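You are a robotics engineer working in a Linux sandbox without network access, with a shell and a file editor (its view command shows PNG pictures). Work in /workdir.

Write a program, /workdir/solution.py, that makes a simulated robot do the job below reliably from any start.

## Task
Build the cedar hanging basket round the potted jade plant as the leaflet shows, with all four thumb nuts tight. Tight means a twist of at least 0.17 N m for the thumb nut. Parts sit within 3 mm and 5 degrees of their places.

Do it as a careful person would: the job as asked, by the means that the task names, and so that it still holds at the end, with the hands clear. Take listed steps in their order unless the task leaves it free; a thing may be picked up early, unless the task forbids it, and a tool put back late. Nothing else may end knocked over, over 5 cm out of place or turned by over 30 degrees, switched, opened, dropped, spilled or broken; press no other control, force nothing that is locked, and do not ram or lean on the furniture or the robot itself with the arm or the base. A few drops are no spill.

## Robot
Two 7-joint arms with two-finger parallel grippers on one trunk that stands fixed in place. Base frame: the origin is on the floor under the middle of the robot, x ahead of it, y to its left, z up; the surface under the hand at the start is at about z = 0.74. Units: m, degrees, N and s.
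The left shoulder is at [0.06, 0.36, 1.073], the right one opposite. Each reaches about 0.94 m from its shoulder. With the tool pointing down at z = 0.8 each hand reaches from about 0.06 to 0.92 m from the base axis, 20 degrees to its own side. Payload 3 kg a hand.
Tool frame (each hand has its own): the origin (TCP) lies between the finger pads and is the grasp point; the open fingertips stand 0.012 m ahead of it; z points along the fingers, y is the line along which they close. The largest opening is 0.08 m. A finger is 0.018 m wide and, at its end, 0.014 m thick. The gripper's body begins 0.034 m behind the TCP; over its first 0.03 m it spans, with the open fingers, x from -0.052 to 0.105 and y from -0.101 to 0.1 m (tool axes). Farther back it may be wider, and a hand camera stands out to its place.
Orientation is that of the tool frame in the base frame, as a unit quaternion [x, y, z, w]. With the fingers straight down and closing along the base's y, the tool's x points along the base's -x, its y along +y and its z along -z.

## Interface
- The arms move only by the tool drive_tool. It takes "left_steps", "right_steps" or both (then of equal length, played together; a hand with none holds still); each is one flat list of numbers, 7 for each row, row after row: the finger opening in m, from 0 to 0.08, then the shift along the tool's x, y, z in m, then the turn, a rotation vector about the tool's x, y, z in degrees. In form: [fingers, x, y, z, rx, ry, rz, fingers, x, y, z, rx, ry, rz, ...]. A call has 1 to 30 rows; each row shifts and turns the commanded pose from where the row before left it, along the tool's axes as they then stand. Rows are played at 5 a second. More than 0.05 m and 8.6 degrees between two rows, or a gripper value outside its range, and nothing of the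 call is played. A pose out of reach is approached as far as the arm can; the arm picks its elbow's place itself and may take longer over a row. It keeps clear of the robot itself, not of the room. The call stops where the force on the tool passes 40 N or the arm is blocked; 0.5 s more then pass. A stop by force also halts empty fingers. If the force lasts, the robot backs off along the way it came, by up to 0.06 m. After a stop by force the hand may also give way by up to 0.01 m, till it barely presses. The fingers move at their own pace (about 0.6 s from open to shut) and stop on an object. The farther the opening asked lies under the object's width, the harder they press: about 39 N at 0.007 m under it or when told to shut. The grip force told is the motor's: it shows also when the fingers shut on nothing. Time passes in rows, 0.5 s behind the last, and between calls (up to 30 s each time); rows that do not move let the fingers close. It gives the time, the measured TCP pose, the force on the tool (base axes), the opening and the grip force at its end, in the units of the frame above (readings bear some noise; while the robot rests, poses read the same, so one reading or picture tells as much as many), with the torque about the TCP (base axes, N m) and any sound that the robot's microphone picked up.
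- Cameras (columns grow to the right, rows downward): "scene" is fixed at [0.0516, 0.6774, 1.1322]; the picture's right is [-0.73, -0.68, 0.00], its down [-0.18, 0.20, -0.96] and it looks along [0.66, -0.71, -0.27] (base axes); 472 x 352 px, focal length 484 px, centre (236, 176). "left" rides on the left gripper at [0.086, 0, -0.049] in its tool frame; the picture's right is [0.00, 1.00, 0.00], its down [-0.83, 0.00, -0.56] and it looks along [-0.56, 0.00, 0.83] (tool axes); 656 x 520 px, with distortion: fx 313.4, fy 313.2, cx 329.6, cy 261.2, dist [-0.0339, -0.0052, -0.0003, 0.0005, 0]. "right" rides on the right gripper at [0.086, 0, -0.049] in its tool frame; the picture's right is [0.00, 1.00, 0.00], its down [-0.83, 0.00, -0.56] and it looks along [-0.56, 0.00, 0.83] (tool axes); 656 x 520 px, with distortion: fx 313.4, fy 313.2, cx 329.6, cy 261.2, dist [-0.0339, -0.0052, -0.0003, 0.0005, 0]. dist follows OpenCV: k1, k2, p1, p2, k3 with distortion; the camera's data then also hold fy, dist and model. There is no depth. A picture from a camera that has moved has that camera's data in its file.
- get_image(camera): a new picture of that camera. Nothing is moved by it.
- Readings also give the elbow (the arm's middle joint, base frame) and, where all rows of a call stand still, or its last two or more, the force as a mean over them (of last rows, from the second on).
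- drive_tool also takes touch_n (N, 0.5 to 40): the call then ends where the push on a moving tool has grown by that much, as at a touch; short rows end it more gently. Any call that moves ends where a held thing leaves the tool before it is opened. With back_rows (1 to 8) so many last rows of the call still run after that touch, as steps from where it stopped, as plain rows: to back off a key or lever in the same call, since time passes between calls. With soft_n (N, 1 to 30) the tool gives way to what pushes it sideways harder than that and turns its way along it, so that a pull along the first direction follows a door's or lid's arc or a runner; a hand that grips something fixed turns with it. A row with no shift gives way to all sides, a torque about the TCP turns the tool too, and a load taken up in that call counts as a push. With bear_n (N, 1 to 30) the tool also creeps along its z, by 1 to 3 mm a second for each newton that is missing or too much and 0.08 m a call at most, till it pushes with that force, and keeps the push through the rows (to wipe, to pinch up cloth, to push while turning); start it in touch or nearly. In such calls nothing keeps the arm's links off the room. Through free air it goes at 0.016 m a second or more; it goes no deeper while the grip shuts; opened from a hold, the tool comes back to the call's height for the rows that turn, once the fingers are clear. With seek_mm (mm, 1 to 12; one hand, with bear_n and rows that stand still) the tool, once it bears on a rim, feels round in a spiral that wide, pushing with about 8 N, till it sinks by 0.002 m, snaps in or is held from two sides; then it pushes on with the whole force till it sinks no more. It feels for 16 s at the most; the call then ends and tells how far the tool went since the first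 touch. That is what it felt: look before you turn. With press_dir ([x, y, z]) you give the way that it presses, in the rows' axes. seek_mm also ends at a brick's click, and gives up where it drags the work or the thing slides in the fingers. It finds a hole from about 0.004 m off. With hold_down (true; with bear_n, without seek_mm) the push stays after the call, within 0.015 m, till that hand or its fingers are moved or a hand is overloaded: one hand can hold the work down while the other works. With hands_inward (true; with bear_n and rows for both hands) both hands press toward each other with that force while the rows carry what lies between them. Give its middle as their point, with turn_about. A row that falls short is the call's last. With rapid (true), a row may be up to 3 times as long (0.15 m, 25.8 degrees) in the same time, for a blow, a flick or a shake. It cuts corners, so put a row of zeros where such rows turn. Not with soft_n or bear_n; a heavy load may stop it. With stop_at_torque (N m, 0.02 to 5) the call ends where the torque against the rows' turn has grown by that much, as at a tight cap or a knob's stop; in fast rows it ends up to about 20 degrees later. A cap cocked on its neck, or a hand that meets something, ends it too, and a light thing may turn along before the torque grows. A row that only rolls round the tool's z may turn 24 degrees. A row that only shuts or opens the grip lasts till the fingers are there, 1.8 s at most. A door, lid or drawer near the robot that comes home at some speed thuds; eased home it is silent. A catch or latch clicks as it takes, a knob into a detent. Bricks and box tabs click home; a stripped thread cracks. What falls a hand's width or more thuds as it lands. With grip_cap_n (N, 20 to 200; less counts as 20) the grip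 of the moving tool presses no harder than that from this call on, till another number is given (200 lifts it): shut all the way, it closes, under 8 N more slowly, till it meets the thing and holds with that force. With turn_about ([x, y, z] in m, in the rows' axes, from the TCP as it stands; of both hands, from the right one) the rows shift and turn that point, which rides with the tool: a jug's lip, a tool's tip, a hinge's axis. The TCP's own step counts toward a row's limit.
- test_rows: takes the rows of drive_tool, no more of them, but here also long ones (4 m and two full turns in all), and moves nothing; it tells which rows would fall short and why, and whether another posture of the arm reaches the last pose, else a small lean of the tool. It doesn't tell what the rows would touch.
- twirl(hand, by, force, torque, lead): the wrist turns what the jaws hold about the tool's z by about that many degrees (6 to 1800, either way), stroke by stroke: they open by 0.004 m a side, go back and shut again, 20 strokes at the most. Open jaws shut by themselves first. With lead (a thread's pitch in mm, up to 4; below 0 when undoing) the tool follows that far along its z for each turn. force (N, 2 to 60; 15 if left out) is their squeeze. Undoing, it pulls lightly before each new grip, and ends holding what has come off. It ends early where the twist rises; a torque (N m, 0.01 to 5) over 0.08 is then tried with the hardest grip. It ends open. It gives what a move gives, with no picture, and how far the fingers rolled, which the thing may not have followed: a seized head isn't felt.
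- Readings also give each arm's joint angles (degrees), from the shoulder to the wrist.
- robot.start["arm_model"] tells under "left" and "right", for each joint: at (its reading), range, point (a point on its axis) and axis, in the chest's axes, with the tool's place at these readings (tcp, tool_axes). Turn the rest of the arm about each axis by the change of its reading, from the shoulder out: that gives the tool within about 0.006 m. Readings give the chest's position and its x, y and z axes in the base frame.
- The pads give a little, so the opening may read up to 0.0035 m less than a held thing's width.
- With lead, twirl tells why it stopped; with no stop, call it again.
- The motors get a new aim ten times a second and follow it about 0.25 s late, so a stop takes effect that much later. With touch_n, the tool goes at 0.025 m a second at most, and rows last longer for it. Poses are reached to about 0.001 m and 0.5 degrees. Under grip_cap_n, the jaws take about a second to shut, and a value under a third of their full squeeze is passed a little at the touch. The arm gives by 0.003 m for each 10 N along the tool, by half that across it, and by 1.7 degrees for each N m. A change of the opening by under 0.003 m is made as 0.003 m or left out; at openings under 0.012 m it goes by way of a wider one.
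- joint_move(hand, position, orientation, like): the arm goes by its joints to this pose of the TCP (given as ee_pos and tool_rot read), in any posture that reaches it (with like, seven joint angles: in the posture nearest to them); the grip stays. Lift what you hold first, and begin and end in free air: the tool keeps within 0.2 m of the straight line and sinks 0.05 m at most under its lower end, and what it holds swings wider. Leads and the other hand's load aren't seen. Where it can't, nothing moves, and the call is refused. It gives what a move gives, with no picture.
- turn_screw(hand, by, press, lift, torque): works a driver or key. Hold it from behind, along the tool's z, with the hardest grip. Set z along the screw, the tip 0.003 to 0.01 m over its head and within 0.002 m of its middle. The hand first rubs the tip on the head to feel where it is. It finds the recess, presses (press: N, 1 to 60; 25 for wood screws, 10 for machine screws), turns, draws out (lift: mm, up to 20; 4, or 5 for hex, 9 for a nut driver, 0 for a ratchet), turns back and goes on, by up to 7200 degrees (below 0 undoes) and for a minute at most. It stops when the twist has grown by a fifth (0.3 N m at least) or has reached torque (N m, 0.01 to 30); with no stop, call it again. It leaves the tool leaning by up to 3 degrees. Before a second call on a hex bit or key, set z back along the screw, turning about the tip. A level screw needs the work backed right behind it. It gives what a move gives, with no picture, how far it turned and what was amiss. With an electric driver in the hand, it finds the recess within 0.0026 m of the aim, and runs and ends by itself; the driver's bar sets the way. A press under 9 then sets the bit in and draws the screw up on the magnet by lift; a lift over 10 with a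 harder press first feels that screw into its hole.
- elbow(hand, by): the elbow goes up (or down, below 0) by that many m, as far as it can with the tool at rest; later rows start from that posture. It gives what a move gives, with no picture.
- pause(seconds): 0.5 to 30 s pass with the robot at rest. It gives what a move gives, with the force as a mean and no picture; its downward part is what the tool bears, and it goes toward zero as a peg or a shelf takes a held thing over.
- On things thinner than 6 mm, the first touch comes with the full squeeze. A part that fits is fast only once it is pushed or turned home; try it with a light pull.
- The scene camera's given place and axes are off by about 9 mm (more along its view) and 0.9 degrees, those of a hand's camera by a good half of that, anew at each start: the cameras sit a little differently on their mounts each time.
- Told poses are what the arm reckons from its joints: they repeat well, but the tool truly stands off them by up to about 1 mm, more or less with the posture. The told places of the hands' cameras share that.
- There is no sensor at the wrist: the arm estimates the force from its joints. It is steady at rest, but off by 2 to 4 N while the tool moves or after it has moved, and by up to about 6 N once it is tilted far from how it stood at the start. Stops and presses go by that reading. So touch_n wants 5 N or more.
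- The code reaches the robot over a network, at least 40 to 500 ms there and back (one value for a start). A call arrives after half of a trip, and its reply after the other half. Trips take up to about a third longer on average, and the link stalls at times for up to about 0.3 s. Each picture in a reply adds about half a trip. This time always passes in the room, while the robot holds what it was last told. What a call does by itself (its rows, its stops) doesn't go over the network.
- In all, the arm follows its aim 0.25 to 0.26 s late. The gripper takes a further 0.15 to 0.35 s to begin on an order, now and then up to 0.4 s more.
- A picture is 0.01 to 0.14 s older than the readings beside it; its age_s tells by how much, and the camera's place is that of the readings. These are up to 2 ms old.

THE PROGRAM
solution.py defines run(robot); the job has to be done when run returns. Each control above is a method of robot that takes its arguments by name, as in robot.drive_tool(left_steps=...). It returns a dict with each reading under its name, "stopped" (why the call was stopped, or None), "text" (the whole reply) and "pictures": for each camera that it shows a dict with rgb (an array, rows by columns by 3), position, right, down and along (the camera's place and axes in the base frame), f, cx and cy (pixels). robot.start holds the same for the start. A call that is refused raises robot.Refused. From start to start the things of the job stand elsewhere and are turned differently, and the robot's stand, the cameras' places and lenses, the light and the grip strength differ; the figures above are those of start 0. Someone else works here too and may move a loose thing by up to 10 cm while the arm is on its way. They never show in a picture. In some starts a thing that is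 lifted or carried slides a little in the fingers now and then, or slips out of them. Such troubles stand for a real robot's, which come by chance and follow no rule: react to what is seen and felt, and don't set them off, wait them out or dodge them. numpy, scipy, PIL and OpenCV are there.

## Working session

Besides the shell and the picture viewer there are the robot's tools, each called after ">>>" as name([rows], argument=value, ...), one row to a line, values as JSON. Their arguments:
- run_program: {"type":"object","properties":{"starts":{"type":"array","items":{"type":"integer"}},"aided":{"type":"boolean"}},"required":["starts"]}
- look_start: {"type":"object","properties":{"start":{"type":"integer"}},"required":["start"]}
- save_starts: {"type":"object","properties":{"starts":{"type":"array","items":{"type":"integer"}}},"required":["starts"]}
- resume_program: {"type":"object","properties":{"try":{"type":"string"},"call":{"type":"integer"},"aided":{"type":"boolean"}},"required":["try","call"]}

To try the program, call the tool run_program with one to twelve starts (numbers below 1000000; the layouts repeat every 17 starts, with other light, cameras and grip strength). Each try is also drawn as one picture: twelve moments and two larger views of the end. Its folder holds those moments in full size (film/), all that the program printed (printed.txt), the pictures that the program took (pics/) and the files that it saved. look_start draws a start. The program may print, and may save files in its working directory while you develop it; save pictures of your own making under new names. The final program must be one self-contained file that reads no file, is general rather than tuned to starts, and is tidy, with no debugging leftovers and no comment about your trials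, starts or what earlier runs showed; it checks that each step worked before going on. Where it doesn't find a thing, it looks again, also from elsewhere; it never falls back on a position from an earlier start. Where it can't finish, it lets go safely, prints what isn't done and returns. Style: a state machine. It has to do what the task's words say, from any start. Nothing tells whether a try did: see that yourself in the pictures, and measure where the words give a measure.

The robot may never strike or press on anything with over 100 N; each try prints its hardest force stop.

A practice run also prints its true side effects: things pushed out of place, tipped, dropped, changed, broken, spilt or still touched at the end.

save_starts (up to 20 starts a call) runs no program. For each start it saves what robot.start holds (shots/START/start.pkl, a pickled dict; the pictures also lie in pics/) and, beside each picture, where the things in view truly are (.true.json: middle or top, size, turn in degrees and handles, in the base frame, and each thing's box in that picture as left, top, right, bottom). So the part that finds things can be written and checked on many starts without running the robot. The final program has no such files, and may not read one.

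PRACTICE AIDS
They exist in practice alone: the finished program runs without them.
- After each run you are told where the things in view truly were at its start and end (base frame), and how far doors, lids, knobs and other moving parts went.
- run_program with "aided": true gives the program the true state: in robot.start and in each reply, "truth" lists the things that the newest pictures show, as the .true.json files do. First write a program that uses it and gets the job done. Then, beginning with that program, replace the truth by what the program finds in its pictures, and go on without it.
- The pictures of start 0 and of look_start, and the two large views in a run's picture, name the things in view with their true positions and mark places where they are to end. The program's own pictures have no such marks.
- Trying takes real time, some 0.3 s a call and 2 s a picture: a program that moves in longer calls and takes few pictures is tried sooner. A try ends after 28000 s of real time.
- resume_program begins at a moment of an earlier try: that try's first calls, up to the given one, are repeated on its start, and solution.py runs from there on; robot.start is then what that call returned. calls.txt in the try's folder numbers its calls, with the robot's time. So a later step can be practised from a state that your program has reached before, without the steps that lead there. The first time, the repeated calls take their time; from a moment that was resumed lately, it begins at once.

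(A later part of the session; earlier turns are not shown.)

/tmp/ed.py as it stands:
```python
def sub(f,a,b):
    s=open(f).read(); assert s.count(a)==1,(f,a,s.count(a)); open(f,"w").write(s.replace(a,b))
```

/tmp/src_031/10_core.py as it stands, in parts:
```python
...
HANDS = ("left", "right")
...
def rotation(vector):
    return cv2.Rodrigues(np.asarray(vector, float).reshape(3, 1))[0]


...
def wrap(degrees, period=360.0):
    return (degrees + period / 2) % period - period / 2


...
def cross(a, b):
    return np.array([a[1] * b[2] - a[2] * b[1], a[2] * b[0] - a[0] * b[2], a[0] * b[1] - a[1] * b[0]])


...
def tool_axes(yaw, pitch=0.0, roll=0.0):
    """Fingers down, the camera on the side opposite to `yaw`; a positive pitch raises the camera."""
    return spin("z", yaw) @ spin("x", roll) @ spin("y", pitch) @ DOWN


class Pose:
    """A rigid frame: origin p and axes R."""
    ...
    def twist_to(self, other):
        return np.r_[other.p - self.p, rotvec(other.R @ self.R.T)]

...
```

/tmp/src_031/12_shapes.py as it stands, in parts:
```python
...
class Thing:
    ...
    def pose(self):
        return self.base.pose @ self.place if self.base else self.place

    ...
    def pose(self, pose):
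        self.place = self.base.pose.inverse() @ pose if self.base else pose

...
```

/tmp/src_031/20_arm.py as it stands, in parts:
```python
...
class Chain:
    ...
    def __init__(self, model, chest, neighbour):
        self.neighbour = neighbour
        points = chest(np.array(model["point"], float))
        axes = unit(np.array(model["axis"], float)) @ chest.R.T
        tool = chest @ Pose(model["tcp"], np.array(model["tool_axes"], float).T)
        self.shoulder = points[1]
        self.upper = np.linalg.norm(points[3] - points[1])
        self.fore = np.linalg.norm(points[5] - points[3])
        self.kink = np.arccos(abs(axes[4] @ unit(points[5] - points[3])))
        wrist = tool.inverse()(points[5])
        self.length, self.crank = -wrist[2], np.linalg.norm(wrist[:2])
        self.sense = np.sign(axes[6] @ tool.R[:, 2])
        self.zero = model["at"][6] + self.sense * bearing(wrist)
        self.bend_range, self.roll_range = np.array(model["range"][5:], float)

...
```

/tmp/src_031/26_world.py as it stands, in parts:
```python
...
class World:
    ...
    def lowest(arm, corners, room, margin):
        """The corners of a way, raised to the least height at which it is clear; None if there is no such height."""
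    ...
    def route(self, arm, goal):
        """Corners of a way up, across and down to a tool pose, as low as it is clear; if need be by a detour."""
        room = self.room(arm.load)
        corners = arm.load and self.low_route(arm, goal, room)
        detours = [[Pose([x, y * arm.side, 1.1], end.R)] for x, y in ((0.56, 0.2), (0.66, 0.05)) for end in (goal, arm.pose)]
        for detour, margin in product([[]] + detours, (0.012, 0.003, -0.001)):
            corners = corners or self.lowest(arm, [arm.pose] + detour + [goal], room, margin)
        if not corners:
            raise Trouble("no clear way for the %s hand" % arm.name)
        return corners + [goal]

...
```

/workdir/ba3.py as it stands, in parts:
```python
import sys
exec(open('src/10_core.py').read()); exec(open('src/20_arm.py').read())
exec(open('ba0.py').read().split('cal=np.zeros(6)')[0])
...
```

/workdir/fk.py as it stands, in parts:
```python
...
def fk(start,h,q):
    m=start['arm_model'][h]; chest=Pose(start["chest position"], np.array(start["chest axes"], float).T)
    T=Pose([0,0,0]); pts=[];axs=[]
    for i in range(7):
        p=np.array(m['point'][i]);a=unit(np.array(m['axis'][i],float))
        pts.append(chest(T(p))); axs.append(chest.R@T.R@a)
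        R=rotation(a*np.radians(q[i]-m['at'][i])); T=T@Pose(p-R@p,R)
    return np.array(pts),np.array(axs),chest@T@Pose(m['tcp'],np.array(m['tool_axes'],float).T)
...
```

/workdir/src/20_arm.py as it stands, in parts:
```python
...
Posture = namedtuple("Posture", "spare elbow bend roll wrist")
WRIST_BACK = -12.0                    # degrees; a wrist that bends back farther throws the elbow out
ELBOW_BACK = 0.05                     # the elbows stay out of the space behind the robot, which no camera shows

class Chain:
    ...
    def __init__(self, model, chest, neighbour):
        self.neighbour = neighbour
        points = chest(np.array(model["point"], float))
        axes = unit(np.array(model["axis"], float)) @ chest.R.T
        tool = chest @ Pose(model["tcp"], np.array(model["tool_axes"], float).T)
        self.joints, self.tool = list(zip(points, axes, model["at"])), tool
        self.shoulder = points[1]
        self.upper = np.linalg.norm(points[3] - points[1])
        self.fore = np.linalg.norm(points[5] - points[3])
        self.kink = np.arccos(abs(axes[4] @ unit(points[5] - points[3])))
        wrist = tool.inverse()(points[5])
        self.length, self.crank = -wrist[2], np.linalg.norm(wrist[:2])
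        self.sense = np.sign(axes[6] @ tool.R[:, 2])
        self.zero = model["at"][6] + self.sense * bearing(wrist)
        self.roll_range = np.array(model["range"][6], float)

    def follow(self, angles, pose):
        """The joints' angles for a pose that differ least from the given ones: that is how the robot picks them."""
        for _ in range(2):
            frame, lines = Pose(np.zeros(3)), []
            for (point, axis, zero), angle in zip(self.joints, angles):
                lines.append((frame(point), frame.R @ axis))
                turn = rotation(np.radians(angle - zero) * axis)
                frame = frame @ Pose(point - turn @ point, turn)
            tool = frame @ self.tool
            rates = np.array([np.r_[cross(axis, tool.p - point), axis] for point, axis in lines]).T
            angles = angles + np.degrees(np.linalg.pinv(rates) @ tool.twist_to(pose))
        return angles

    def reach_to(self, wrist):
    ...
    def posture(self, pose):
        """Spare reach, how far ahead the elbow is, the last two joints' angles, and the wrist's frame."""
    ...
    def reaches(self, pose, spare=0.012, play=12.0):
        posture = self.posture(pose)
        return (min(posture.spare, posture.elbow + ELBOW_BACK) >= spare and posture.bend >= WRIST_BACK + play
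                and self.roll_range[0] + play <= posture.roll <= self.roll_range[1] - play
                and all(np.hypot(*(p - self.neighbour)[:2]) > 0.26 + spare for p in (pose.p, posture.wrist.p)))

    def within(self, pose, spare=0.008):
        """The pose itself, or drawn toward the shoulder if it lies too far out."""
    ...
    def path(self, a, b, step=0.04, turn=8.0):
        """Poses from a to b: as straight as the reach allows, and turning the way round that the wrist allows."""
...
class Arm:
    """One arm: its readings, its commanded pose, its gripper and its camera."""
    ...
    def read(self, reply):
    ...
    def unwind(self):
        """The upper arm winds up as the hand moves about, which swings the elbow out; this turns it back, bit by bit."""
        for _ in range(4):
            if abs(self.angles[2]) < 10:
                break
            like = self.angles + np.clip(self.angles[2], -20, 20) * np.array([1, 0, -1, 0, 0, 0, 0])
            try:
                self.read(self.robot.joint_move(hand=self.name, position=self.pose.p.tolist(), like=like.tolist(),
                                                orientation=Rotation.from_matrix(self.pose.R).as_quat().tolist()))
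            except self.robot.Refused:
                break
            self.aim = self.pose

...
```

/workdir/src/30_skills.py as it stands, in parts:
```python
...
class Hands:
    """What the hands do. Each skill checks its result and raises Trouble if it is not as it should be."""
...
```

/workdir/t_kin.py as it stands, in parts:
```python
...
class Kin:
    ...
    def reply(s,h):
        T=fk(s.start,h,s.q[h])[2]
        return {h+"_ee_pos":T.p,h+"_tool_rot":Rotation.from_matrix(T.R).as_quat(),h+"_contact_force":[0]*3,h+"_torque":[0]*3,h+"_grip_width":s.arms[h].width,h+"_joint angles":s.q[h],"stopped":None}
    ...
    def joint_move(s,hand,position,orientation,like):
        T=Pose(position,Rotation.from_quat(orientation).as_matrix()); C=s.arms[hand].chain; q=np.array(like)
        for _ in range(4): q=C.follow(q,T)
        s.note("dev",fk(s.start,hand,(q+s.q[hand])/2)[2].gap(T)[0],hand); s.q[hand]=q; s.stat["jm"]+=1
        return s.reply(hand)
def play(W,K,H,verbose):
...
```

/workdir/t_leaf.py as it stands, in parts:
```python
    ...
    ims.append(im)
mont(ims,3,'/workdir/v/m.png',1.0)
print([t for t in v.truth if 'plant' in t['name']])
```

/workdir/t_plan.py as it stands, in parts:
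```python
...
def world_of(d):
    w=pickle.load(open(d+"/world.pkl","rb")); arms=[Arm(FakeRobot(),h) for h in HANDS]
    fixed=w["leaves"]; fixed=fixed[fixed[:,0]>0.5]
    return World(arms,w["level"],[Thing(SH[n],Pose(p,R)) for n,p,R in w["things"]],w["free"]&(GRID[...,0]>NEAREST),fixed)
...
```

```bash
cd /workdir; cat > /tmp/e1.py <<'EOF'
import sys; sys.path.insert(0,'/tmp')
from ed import sub
f="src/20_arm.py"
sub(f,"WRIST_BACK = -12.0                    # degrees; a wrist that bends back farther throws the elbow out\n","WRIST_BACK = -12.0                    # degrees; near the shoulder, a wrist that bends back farther throws the elbow out\n")
sub(f,"self.roll_range = np.array(model[\"range\"][6], float)","self.bend_range, self.roll_range = np.array(model[\"range\"][5:], float)")
sub(f,'''        return (min(posture.spare, posture.elbow + ELBOW_BACK) >= spare and posture.bend >= WRIST_BACK + play
''','''        return (min(posture.spare, posture.elbow + ELBOW_BACK) >= spare
                and posture.bend >= (WRIST_BACK if posture.elbow < 0.22 else self.bend_range[0]) + play
''')
EOF
python3 /tmp/e1.py; cat > /tmp/d2.py <<'EOF'
import sys; sys.path.insert(0,"/workdir"); sys.argv=["x"]
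from t_kin import *
d="runs/014_start37"
K=Kin(); arms=[Arm(K,h) for h in HANDS]; K.arms={a.name:a for a in arms}; W=world_of(d); W.arms=arms; H=Hands(W)
for a in arms: a.read(K.reply(a.name)); a.aim=a.pose
_c=K.reply
def rep(h):
    if K.tag.startswith("l:*n(0.39,-0.21)") and h=="left":
        T=fk(K.start,h,K.q[h])[2]; P=arms[0].chain.posture(T); print(T.p.round(2),"yaw %.0f tilt %.0f bend %.0f elbow %.2f"%(wrap(T.yaw+180),180-T.tilt,P.bend,P.elbow),np.round(K.q[h]).astype(int))
    return _c(h)
K.reply=rep
play(W,K,H,False)
EOF
python3 /tmp/d2.py;  python3 t_plan.py 014_start42 | cut -c1-700
```

```text
[0.49 0.25 1.03] yaw -14 tilt 9 bend 41 elbow -0.03 [  7 -20   7 149   4  41  -2]
[0.45 0.07 0.95] yaw -24 tilt 16 bend 19 elbow 0.06 [ 13  -4  23 150  -5  19  17]
[0.45 0.07 0.95] yaw -24 tilt 16 bend 19 elbow 0.06 [ 32  -4   4 150  -9  19  20]
[ 0.39 -0.21  0.82] yaw -40 tilt 26 bend 1 elbow 0.25 [ 61  36  -5 114 -47   7  63]
[ 0.39 -0.21  0.76] yaw -40 tilt 26 bend -4 elbow 0.28 [ 66  45 -11 110 -49   1  69]
[ 0.39 -0.21  0.78] yaw -40 tilt 26 bend -2 elbow 0.27 [ 64  42  -9 112 -49   3  67]
[ 0.39 -0.12  0.84] yaw -64 tilt 26 bend -7 elbow 0.21 [ 36  28  11 130 -53  -4  34]
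[ 0.39 -0.12  0.84] yaw -64 tilt 26 bend -7 elbow 0.21 [ 37  28  10 131 -49  -5  31]
[ 0.39 -0.12  0.84] yaw -64 tilt 26 bend -7 elbow 0.21 [ 38  28   9 131 -46  -5  28]
[ 0.38 -0.07  0.84] yaw -80 tilt 26 bend -7 elbow 0.18 [  6  29  34 138 -53  -3   7]
[ 0.38 -0.07  0.84] yaw -80 tilt 26 bend -7 elbow 0.18 [  7  29  33 139 -46  -4   1]
[ 0.38 -0.07  0.84] yaw -80 tilt 26 bend -7 elbow 0.18 [  8  28  33 140 -41  -4  -3]
[ 0.38 -0.07  0.84] yaw -80 tilt 26 bend -7 elbow 0.18 [  9  28  33 140 -38  -5  -5]
[ 0.38 -0.07  0.84] yaw -80 tilt 26 bend -7 elbow 0.18 [  9  28  33 141 -35  -5  -8]
[ 0.38 -0.01  0.84] yaw -96 tilt 26 bend -1 elbow 0.16 [-21  35  54 145 -44   4 -27]
[ 0.38 -0.01  0.84] yaw -96 tilt 26 bend -1 elbow 0.16 [-20  33  54 146 -37   3 -33]
[ 0.38 -0.01  0.84] yaw -96 tilt 26 bend -1 elbow 0.16 [-19  32  54 147 -31   3 -37]
[ 0.38 -0.01  0.84] yaw -96 tilt 26 bend -1 elbow 0.16 [-18  31  54 147 -27   2 -40]
[ 0.38 -0.01  0.84] yaw -96 tilt 26 bend -1 elbow 0.16 [-17  31  54 148 -23   2 -43]
[0.38 0.08 0.84] yaw -120 tilt 26 bend 17 elbow 0.13 [-47  40  69 151 -32  21 -70]
[0.38 0.08 0.84] yaw -120 tilt 26 bend 17 elbow 0.13 [-45  37  69 152 -25  20 -76]
[0.38 0.08 0.84] yaw -120 tilt 26 bend 17 elbow 0.13 [-44  34  68 152 -17  19 -81]
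[0.38 0.08 0.84] yaw -120 tilt 26 bend 17 elbow 0.13 [-42  31  68 152 -10  18 -86]
[0.38 0.08 0.84] yaw -120 tilt 26 bend 17 elbow 0.13 [-40  29  68 153  -3  18 -92]
[0.38 0.11 0.78] yaw -127 tilt 26 bend 14 elbow 0.18 [-31  35  52 150 -11  16 -99]
[0.38 0.11 0.78] yaw -127 tilt 26 bend 14 elbow 0.18 [ -28   33   51  151   -3   15 -105]
[0.38 0.11 0.78] yaw -127 tilt 26 bend 14 elbow 0.18 [ -25   31   50  151    5   15 -111]
[0.38 0.11 0.78] yaw -127 tilt 26 bend 14 elbow 0.18 [ -21   29   48  150   14   16 -117]
[0.38 0.11 0.78] yaw -127 tilt 26 bend 14 elbow 0.18 [ -16   27   45  150   24   17 -125]
[0.55 0.09 0.78] yaw -127 tilt 26 bend 35 elbow 0.25 [  -6   39   29  118   11   36 -118]
[0.55 0.09 0.78] yaw -127 tilt 26 bend 35 elbow 0.25 [   5   36   19  117   23   38 -126]
[0.55 0.09 0.78] yaw -127 tilt 26 bend 35 elbow 0.25 [  16   35    7  116   33   41 -132]
[0.65 0.01 0.88] yaw -127 tilt 26 bend 56 elbow 0.27 [  21   40    5   89   26   59 -117]
[ 0.66 -0.05  0.88] yaw -127 tilt 26 bend 59 elbow 0.29 [  25   46    6   79   25   62 -112]
[ 0.66 -0.05  0.85] yaw -127 tilt 26 bend 57 elbow 0.29 [  25   49    6   78   25   60 -113]
[ 0.66 -0.05  0.91] yaw -127 tilt 26 bend 62 elbow 0.28 [  25   44    6   78   24   64 -111]
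{'slat': [4, 68, 0, 0, 42], 'nut': [54, 36, 0, 0, 0], 'plant': [2, 0, 0, 0, 0], 'hanger': [6, 28, 0, 0, 0]}
start42 20 moves, plan 6s: r:Bs(0.52,-0.00)>(0.51,0.18) r:Bn(0.62,-0.20)>(0.69,-0.33) l:Bn(0.63,-0.09)>(0.39,-0.09) r:Bn(0.66,-0.27)>(0.78,-0.36) [-95] r:Sf(0.79,-0.18)>(0.55,-0.06) tidy r:Bs(0.77,-0.05)>(0.78,-0.21) r:*s(0.51,0.18)>(0.47,-0.05) l:*s(0.65,0.20)>(0.63,-0.07) r:*s(0.78,-0.21)>(0.54,-0.14) l:*s(0.75,0.10)>(0.56,0.02) l:Rs(0.83,0.17)>(0.80,0.17) l:*s(0.80,0.17)>(0.63,-0.07) l:Rs(0.90,0.09)>(0.80,0.09) l:*s(0.80,0.09)>(0.47,-0.05) r:*p(0.54,-0.40)>(0.55,-0.06) r:*h(0.81,-0.50)>(0.55,-0.06) <70> r:*n(0.69,-0.33)>(0.62,-0.15) <70> r:*n(0.78,-0.36)>(0.64,0.01) <100> l:*n(0.39,-0.09)>(0.48,0.03) <100> r:*n(0.86,-0.36)>(0.46,-0.13)
```

```bash
cd /workdir; cat > /tmp/e1.py <<'EOF'
import sys; sys.path.insert(0,'/tmp')
from ed import sub
f="src/20_arm.py"
sub(f,"WRIST_BACK = -12.0                    # degrees; near the shoulder, a wrist that bends back farther throws the elbow out\n","")
sub(f,'''        return (min(posture.spare, posture.elbow + ELBOW_BACK) >= spare
                and posture.bend >= (WRIST_BACK if posture.elbow < 0.22 else self.bend_range[0]) + play
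''','''        least_bend = 0.0 if posture.elbow < 0.22 else self.bend_range[0] + play     # a wrist bent back would throw the elbow out
        return (min(posture.spare, posture.elbow + ELBOW_BACK) >= spare and posture.bend >= least_bend
''')
sub(f,'''    def follow(self, angles, pose):
        """The joints' angles for a pose that differ least from the given ones: that is how the robot picks them."""
        for _ in range(2):
            frame, lines = Pose(np.zeros(3)), []
            for (point, axis, zero), angle in zip(self.joints, angles):
                lines.append((frame(point), frame.R @ axis))
                turn = rotation(np.radians(angle - zero) * axis)
                frame = frame @ Pose(point - turn @ point, turn)
            tool = frame @ self.tool
            rates = np.array([np.r_[cross(axis, tool.p - point), axis] for point, axis in lines]).T
            angles = angles + np.degrees(np.linalg.pinv(rates) @ tool.twist_to(pose))
        return angles
''','''    def forward(self, angles):
        """The tool's pose at these angles of the joints, and how it changes with each of them."""
        frame, lines = Pose(np.zeros(3)), []
        for (point, axis, zero), angle in zip(self.joints, angles):
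            lines.append((frame(point), frame.R @ axis))
            turn = rotation(np.radians(angle - zero) * axis)
            frame = frame @ Pose(point - turn @ point, turn)
        tool = frame @ self.tool
        return tool, np.array([np.r_[cross(axis, tool.p - point), axis] for point, axis in lines]).T

    def follow(self, angles, pose):
        """The angles for a pose that differ least from the given ones: that is how the robot picks them."""
        for _ in range(2):
            tool, rates = self.forward(angles)
            angles = angles + np.degrees(np.linalg.pinv(rates) @ tool.twist_to(pose))
        return angles

    def unwound(self, angles):
        """Angles for the same pose of the tool, with the upper arm's roll a step nearer to zero."""
        idle = np.linalg.svd(self.forward(angles)[1])[2][-1]
        return angles - idle * np.clip(angles[2] / idle[2], -28, 28)
''')
sub(f,'''            like = self.angles + np.clip(self.angles[2], -20, 20) * np.array([1, 0, -1, 0, 0, 0, 0])
            try:
                self.read(self.robot.joint_move(hand=self.name, position=self.pose.p.tolist(), like=like.tolist(),
                                                orientation=Rotation.from_matrix(self.pose.R).as_quat().tolist()))
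''','''            try:
                self.read(self.robot.joint_move(hand=self.name, position=self.pose.p.tolist(),
                                                orientation=Rotation.from_matrix(self.pose.R).as_quat().tolist(),
                                                like=self.chain.unwound(self.angles).tolist()))
''')
EOF
python3 /tmp/e1.py; (python3 t_kin.py 0 8 > /tmp/k1.txt 2>&1 &  python3 t_kin.py 8 15 > /tmp/k2.txt 2>&1; wait); cat /tmp/k1.txt /tmp/k2.txt | sed 's/  */ /g' | cut -c1-110 | grep -v "^ lim" | awk '/start/ || ($1=="wall" && $2>0.35) || ($1=="lat" && $2>0.1) || ($1=="q3" && $2>60) || ($1=="dev" && $2>0.004)'
```

```text
014_start35 18 moves; jm 38 calls 204 rows 1655
 wall 0.351 r r:*n(0.42,-0.27)>(0.62,-0.23) [ 27 -23 -18 153 18 49 -100]
014_start36 FAIL l:Bs(0.77,0.15)>(0.69,0.06) the left hand fell short moves; jm 24 calls 94 rows 797
 lat 0.246 l l:Bs(0.77,0.15)>(0.69,0.06) [ 60 109 67 -79 -268 -69 31]
 q3 81.404 l l:Bs(0.77,0.15)>(0.69,0.06) [ 41 94 81 -25 -292 -52 59]
014_start37 17 moves; jm 39 calls 199 rows 1746
 q3 78.755 r tighten [ 0.48 -0.19] 100 [ 97 -9 -79 151 -41 23 65]
 dev 0.005 l l:*s(0.76,0.11)>(0.49,-0.11) [ 35 52 -26 89 -79 -3 -76]
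014_start38 17 moves; jm 39 calls 201 rows 1637
 dev 0.005 r r:*h(0.89,-0.41)>(0.57,-0.12) [ -15 47 19 69 -25 44 -156]
014_start39 19 moves; jm 38 calls 216 rows 1857
 dev 0.005 r r:Sf(0.71,-0.13)>(0.53,-0.04) [ 5 51 18 73 -21 61 -72]
014_start40 15 moves; jm 47 calls 195 rows 1772
014_start41 18 moves; jm 51 calls 215 rows 1860
014_start42 20 moves; jm 53 calls 235 rows 2007
 dev 0.006 l l:*s(0.75,0.10)>(0.56,0.02) [ 8 58 20 70 -39 58 -73]
014_start49 21 moves; jm 51 calls 239 rows 2042
 q3 63.348 r tighten [ 0.47 -0.08] 100 [100 8 -63 145 -6 21 48]
 dev 0.005 l l:*s(0.80,0.09)>(0.47,0.00) [ 24 54 -20 85 -77 -4 -84]
031_start1003 17 moves; jm 36 calls 199 rows 1610
 dev 0.005 l l:*s(0.77,0.15)>(0.54,-0.18) [ 25 68 16 57 -32 48 -125]
031_start1004 18 moves; jm 36 calls 204 rows 1656
031_start1015 17 moves; jm 28 calls 193 rows 1658
 dev 0.005 l l:*s(0.82,0.16)>(0.61,-0.15) [ 25 55 -19 83 -61 3 -95]
031_start1016 17 moves; jm 35 calls 194 rows 1597
 q3 74.537 r tighten [ 0.45 -0.16] 100 [ 97 -14 -75 153 -50 26 71]
 dev 0.005 l l:*s(0.80,0.12)>(0.45,-0.08) [ 28 55 -19 84 -62 0 -95]
031_start1017 19 moves; jm 51 calls 225 rows 1875
 q3 65.355 r tighten [ 0.47 -0.18] 100 [ 86 -7 -65 153 -37 21 59]
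 dev 0.006 l l:*s(0.80,0.14)>(0.63,-0.10) [ 25 53 -16 84 -72 3 -86]
031_start1019 18 moves; jm 37 calls 198 rows 1626
 q3 60.973 r tighten [ 0.46 -0.13] 100 [ 90 -2 -61 150 -28 22 64]
 dev 0.005 l l:*s(0.68,0.21)>(0.54,-0.14) [ 39 44 17 84 -31 47 -115]
```

```bash
cd /workdir; sed -i 's/014_start37/014_start36/; s/K.tag.startswith("l:\*n(0.39,-0.21)")/K.tag[:9] in ("l:Rs(0.84","l:Bs(0.77")/' /tmp/d2.py; python3 /tmp/d2.py 2>&1 | head -40
```

```text
[0.85 0.14 0.86] yaw 178 tilt 45 bend -4 elbow 0.30 [  14   55   -3   78  -62    6 -109]
[0.85 0.14 0.83] yaw 178 tilt 45 bend -5 elbow 0.31 [  15   59   -6   76  -63    4 -106]
[0.85 0.14 0.77] yaw 178 tilt 45 bend -8 elbow 0.32 [  18   67  -10   69  -65    1 -101]
[0.78 0.15 0.77] yaw 178 tilt 45 bend -18 elbow 0.31 [ 49  74 -55  82 -68 -24 -61]
[0.78 0.15 0.83] yaw 178 tilt 45 bend -15 elbow 0.29 [ 46  63 -50  81 -91 -20 -48]
[0.78 0.15 0.83] yaw 178 tilt 45 bend -15 elbow 0.29 [ 44  61 -46  81 -95 -18 -46]
[0.78 0.15 0.83] yaw 178 tilt 45 bend -15 elbow 0.29 [  41   60  -42   77 -110  -16  -34]
[0.78 0.15 0.83] yaw 178 tilt 45 bend -15 elbow 0.29 [  39   60  -37   71 -130  -16  -16]
[0.78 0.15 0.83] yaw 178 tilt 45 bend -15 elbow 0.29 [  37   61  -32   67 -150  -16    3]
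[0.78 0.15 0.83] yaw -167 tilt 40 bend -2 elbow 0.29 [  42   80  -57   42 -141  -40   30]
[0.78 0.15 0.83] yaw -167 tilt 40 bend -2 elbow 0.29 [  38   77  -42   39 -162  -39   39]
[0.78 0.15 0.83] yaw -167 tilt 40 bend -2 elbow 0.29 [  34   75  -27   38 -183  -39   48]
[0.78 0.15 0.83] yaw -167 tilt 40 bend -2 elbow 0.29 [  30   73  -11   40 -204  -39   57]
[0.78 0.15 0.83] yaw -167 tilt 40 bend -2 elbow 0.29 [  26   72    0   42 -219  -40   64]
[-0.22 -0.11  0.37] yaw 64 tilt 18 bend -12 elbow 0.29 [-5986  1906 -2523  4023 -1742    -8 -1299]
Traceback (most recent call last):
  File "/tmp/d2.py", line 12, in <module>
    play(W,K,H,False)
    ~~~~^^^^^^^^^^^^^
  File "/workdir/t_kin.py", line 43, in play
    H.travel(a,tool.raised(HOVER)); a.go(tool)
    ~~~~~~~~^^^^^^^^^^^^^^^^^^^^^^
  File "<string>", line 1963, in travel
  File "<string>", line 1951, in follow_route
  File "<string>", line 1182, in cruise
  File "<string>", line 1158, in arrive
dev.Trouble: the left hand fell short
```

```bash
cd /workdir; cat > /tmp/e1.py <<'EOF'
import sys; sys.path.insert(0,'/tmp')
from ed import sub
f="src/20_arm.py"
sub(f,'''            if abs(self.angles[2]) < 10:
                break
            try:
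                self.read(self.robot.joint_move(hand=self.name, position=self.pose.p.tolist(),
                                                orientation=Rotation.from_matrix(self.pose.R).as_quat().tolist(),
                                                like=self.chain.unwound(self.angles).tolist()))
''','''            like = self.chain.unwound(self.angles)
            if abs(self.angles[2]) < 10 or abs(like[4]) > max(60, abs(self.angles[4])):
                break
            try:
                self.read(self.robot.joint_move(hand=self.name, position=self.pose.p.tolist(), like=like.tolist(),
                                                orientation=Rotation.from_matrix(self.pose.R).as_quat().tolist()))
''')
sub(f,"this turns it back, bit by bit.","this turns it back, unless the forearm winds up instead.")
sub(f,"-28, 28","-25, 25")
EOF
python3 /tmp/e1.py; (python3 t_kin.py 0 8 > /tmp/k1.txt 2>&1 &  python3 t_kin.py 8 15 > /tmp/k2.txt 2>&1; wait); cat /tmp/k1.txt /tmp/k2.txt | sed 's/  */ /g' | cut -c1-110 | awk '/start/ || ($1=="wall" && $2>0.35) || ($1=="lat" && $2>0.1) || ($1=="q3" && $2>60) || ($1=="dev" && $2>0.004) || ($1=="lim" && $2>-8)'
```

```text
014_start35 18 moves; jm 37 calls 204 rows 1655
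 wall 0.352 r r:*n(0.42,-0.27)>(0.62,-0.23) [ 27 -23 -18 153 18 49 -100]
014_start36 17 moves; jm 39 calls 198 rows 1631
 lat 0.27 l r:*n(0.74,-0.34)>(0.49,-0.22) [-980 428 -472 -227 -295 -632 287]
 q3 618.823 l l:Bs(0.77,0.15)>(0.69,0.06) [-829 346 -619 -255 -441 -714 339]
 lim 862.473 l tighten [ 0.65 -0.06] 80 [-1026 431 -418 -313 -293 -615 210]
014_start37 17 moves; jm 43 calls 200 rows 1749
 q3 69.48 r tighten [ 0.48 -0.19] 100 [ 89 -6 -69 152 -35 21 60]
014_start38 17 moves; jm 43 calls 201 rows 1637
014_start39 19 moves; jm 44 calls 216 rows 1857
014_start40 15 moves; jm 49 calls 195 rows 1774
014_start41 18 moves; jm 53 calls 214 rows 1857
 wall 0.354 r end [ 29 -21 -27 147 -15 45 21]
014_start42 20 moves; jm 52 calls 234 rows 2008
 dev 0.005 l l:*s(0.75,0.10)>(0.56,0.02) [ 8 58 20 70 -39 58 -73]
014_start49 21 moves; jm 54 calls 239 rows 2046
 q3 61.674 r tighten [ 0.47 -0.08] 100 [ 98 8 -62 145 -7 21 49]
 lim -6.299 l l:*n(0.39,-0.12)>(0.63,0.08) [ 55 37 -3 119 -83 12 113]
031_start1003 17 moves; jm 36 calls 202 rows 1619
 lat 0.125 l l:Rs(0.82,0.15)>(0.77,0.15) [ 46 68 -47 87 -61 -17 -74]
031_start1004 18 moves; jm 35 calls 204 rows 1655
031_start1015 17 moves; jm 34 calls 193 rows 1658
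031_start1016 17 moves; jm 33 calls 194 rows 1599
 wall 0.352 r end [ 31 -21 -25 150 -15 43 20]
 q3 74.537 r tighten [ 0.45 -0.16] 100 [ 97 -14 -75 153 -50 26 71]
031_start1017 19 moves; jm 50 calls 224 rows 1872
 q3 65.355 r tighten [ 0.47 -0.18] 100 [ 86 -7 -65 153 -37 21 59]
 dev 0.005 l l:*s(0.80,0.14)>(0.63,-0.10) [ 28 65 -22 64 43 55 86]
031_start1019 18 moves; jm 36 calls 199 rows 1628
 q3 60.973 r tighten [ 0.46 -0.13] 100 [ 90 -2 -61 150 -28 22 64]
```

```bash
cd /workdir; cat > /tmp/e1.py <<'EOF'
import sys; sys.path.insert(0,'/tmp')
from ed import sub
f="src/20_arm.py"
sub(f,'''        posture = self.posture(pose)
        least_bend = 0.0 if posture.elbow < 0.22 else self.bend_range[0] + play     # a wrist bent back would throw the elbow out
''','''        """A wrist that is bent back throws the elbow out, so only a hand that slants far out may have it."""
        posture = self.posture(pose)
        least_bend = self.bend_range[0] + play if posture.elbow > 0.22 and pose.tilt < 152 else 0.0
''')
f="src/26_world.py"
sub(f,'''        for detour, margin in product([[]] + detours, (0.012, 0.003, -0.001)):
            corners = corners or self.lowest(arm, [arm.pose] + detour + [goal], room, margin)
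''','''        start = [arm.pose]
        if arm.chain.posture(arm.pose).bend < 0:
            start.append(arm.chain.within(Pose(arm.pose.p, tool_axes(arm.pose.yaw + 180)), 0.015))
        for detour, margin in product([[]] + detours, (0.012, 0.003, -0.001)):
            corners = corners or self.lowest(arm, start + detour + [goal], room, margin)
''')
EOF
python3 /tmp/e1.py; (python3 t_kin.py 0 8 > /tmp/k1.txt 2>&1 &  python3 t_kin.py 8 15 > /tmp/k2.txt 2>&1; wait); cat /tmp/k1.txt /tmp/k2.txt | sed 's/  */ /g' | cut -c1-110 | awk '/start/ || ($1=="wall" && $2>0.35) || ($1=="lat" && $2>0.1) || ($1=="q3" && $2>60) || ($1=="dev" && $2>0.004) || ($1=="lim" && $2>-8)'; cat t_near.py
```

```text
014_start35 18 moves; jm 40 calls 206 rows 1668
 wall 0.352 r r:*n(0.42,-0.27)>(0.62,-0.23) [ 27 -23 -18 153 18 49 -100]
014_start36 FAIL l:Bs(0.77,0.15)>(0.69,0.06) the left hand fell short moves; jm 19 calls 93 rows 789
 lat 0.134 l l:Rs(0.84,0.14)>(0.77,0.15) [ 49 74 -55 82 -68 -24 -61]
 q3 64.504 l l:Bs(0.77,0.15)>(0.69,0.06) [ 37 82 -65 41 -114 -50 -2]
 lim 17.417 l l:Bs(0.77,0.15)>(0.69,0.06) [ 37 82 -65 41 -114 -50 -2]
014_start37 17 moves; jm 43 calls 200 rows 1760
 q3 69.48 r tighten [ 0.48 -0.19] 100 [ 89 -6 -69 152 -35 21 60]
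014_start38 17 moves; jm 41 calls 201 rows 1648
014_start39 19 moves; jm 45 calls 218 rows 1875
014_start40 15 moves; jm 51 calls 197 rows 1790
014_start41 18 moves; jm 53 calls 217 rows 1882
 wall 0.355 r end [ 30 -21 -27 147 -15 45 21]
014_start42 20 moves; jm 42 calls 230 rows 1979
 wall 0.351 r end [ 30 -20 -26 145 -13 48 18]
 dev 0.005 l l:*s(0.75,0.10)>(0.56,0.02) [ 8 58 20 70 -39 58 -73]
014_start49 22 moves; jm 56 calls 250 rows 2133
 q3 61.674 r tighten [ 0.47 -0.08] 100 [ 98 8 -62 145 -7 21 49]
031_start1003 17 moves; jm 37 calls 199 rows 1618
 lat 0.128 l l:Rs(0.82,0.15)>(0.77,0.15) [ 48 72 -52 83 -71 -20 -59]
 q3 63.248 r tighten [ 0.46 -0.19] 100 [ 82 -10 -63 155 -42 21 56]
031_start1004 18 moves; jm 38 calls 206 rows 1672
031_start1015 17 moves; jm 36 calls 195 rows 1674
031_start1016 17 moves; jm 43 calls 201 rows 1667
 q3 70.213 r tighten [ 0.45 -0.16] 100 [ 93 -12 -70 153 -46 25 69]
031_start1017 19 moves; jm 43 calls 218 rows 1827
 q3 65.414 r tighten [ 0.47 -0.18] 100 [ 86 -7 -65 153 -37 21 58]
031_start1019 18 moves; jm 37 calls 199 rows 1634
 q3 60.973 r tighten [ 0.46 -0.13] 100 [ 90 -2 -61 150 -28 22 64]
from t_plan import *
rng=np.random.default_rng(int(sys.argv[2])); kind=sys.argv[1]
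D=sorted(glob.glob("runs/014*"))
def advance(W,stop):
    for n in range(45):
        if stop(W): return
        shape=next((s for s in (SLAT,PLANT,HANGER,NUT) if W.loose(s)),None); final=False
        m=None if W.built() else W.toward_site()
        if m:
            if m.thing is W.floor: W.goal=None
        elif shape is NUT: m,final=W.toward(W.loose(NUT),W.nut_goals(*W.next_rod()))
        else: m,final=W.toward(W.loose(shape),W.seat_goals(shape))
        m.thing.pose=m.goal
        if final: m.thing.rest_on(W.floor)
bad=0;N=0
for d in D:
    W=world_of(d); shape={"nut":NUT,"slat":SLAT}[kind]; k=rng.integers(4 if shape is NUT else 6)
    advance(W,lambda W:(len(W.built(NUT))==k and W.built(HANGER)) if shape is NUT else (len(W.built(SLAT))==k and W.floor.pose.p[0]<0.62))
    saved=[(t,t.base,t.place) for t in W.things]; part=W.loose(shape)[0]
    for trial in range(int(sys.argv[3])):
        for t,b,p in saved: t.base,t.place=b,p
        while True:
            p=W.floor.pose(np.r_[rng.uniform(-.19,.19,2),0]); yaw=rng.uniform(0,360) if shape is NUT or rng.random()<.4 else W.floor.pose.yaw+90*rng.integers(2)+rng.normal()*8
            ax=spin("y",rng.choice([0,0,67,90,180])) if shape is NUT else spin("x",rng.choice([0,90]))
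            part.pose=lying(shape,spin("z",yaw)@ax,p,W.level)
            if np.abs(W.floor.pose.inverse()(part.cloud)[:,:2]).max(1).min()>0.1 and not (footprint([part],0.002)&footprint([t for t in W.things if t.loose and t is not part],0)).any() and W.free[tuple(np.rint((p[:2]-GRID[0,0])/CELL).astype(int))]: break
        q=part.pose.p-W.floor.pose.p; out=["k%d floor(%.2f,%.2f) at(%.2f,%.2f) yaw %.0f tilt %.0f:"%(k,*W.floor.pose.p[:2],*q[:2],part.pose.yaw,part.pose.tilt)]; t0=time.time(); N+=1
        try:
            for n in range(9):
                final=False
                if not part.upright: m=W.toward_upright(part)
                elif shape is NUT: m,final=W.toward([part],W.nut_goals(*W.next_rod()))
                else: m,final=W.toward([part],W.seat_goals(shape))
                out.append(say(m,final))
                for a in W.arms: a.pose=a.parking; a.opening=a.width=m.grip.opening
                W.route(m.arm,(m.thing.pose@m.grip.pose).raised(HOVER))
                m.thing.pose=m.goal if m.thing is W.floor or final else W.landing(m.thing.shape,m.goal)
                if final: break
            else: raise Trouble("loop")
            if "-v" in sys.argv: print(*out,"%.0fs"%(time.time()-t0))
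        except Trouble as e: bad+=1; print("FAIL",*out,e,"%.0fs"%(time.time()-t0))
print(bad,"of",N)
```

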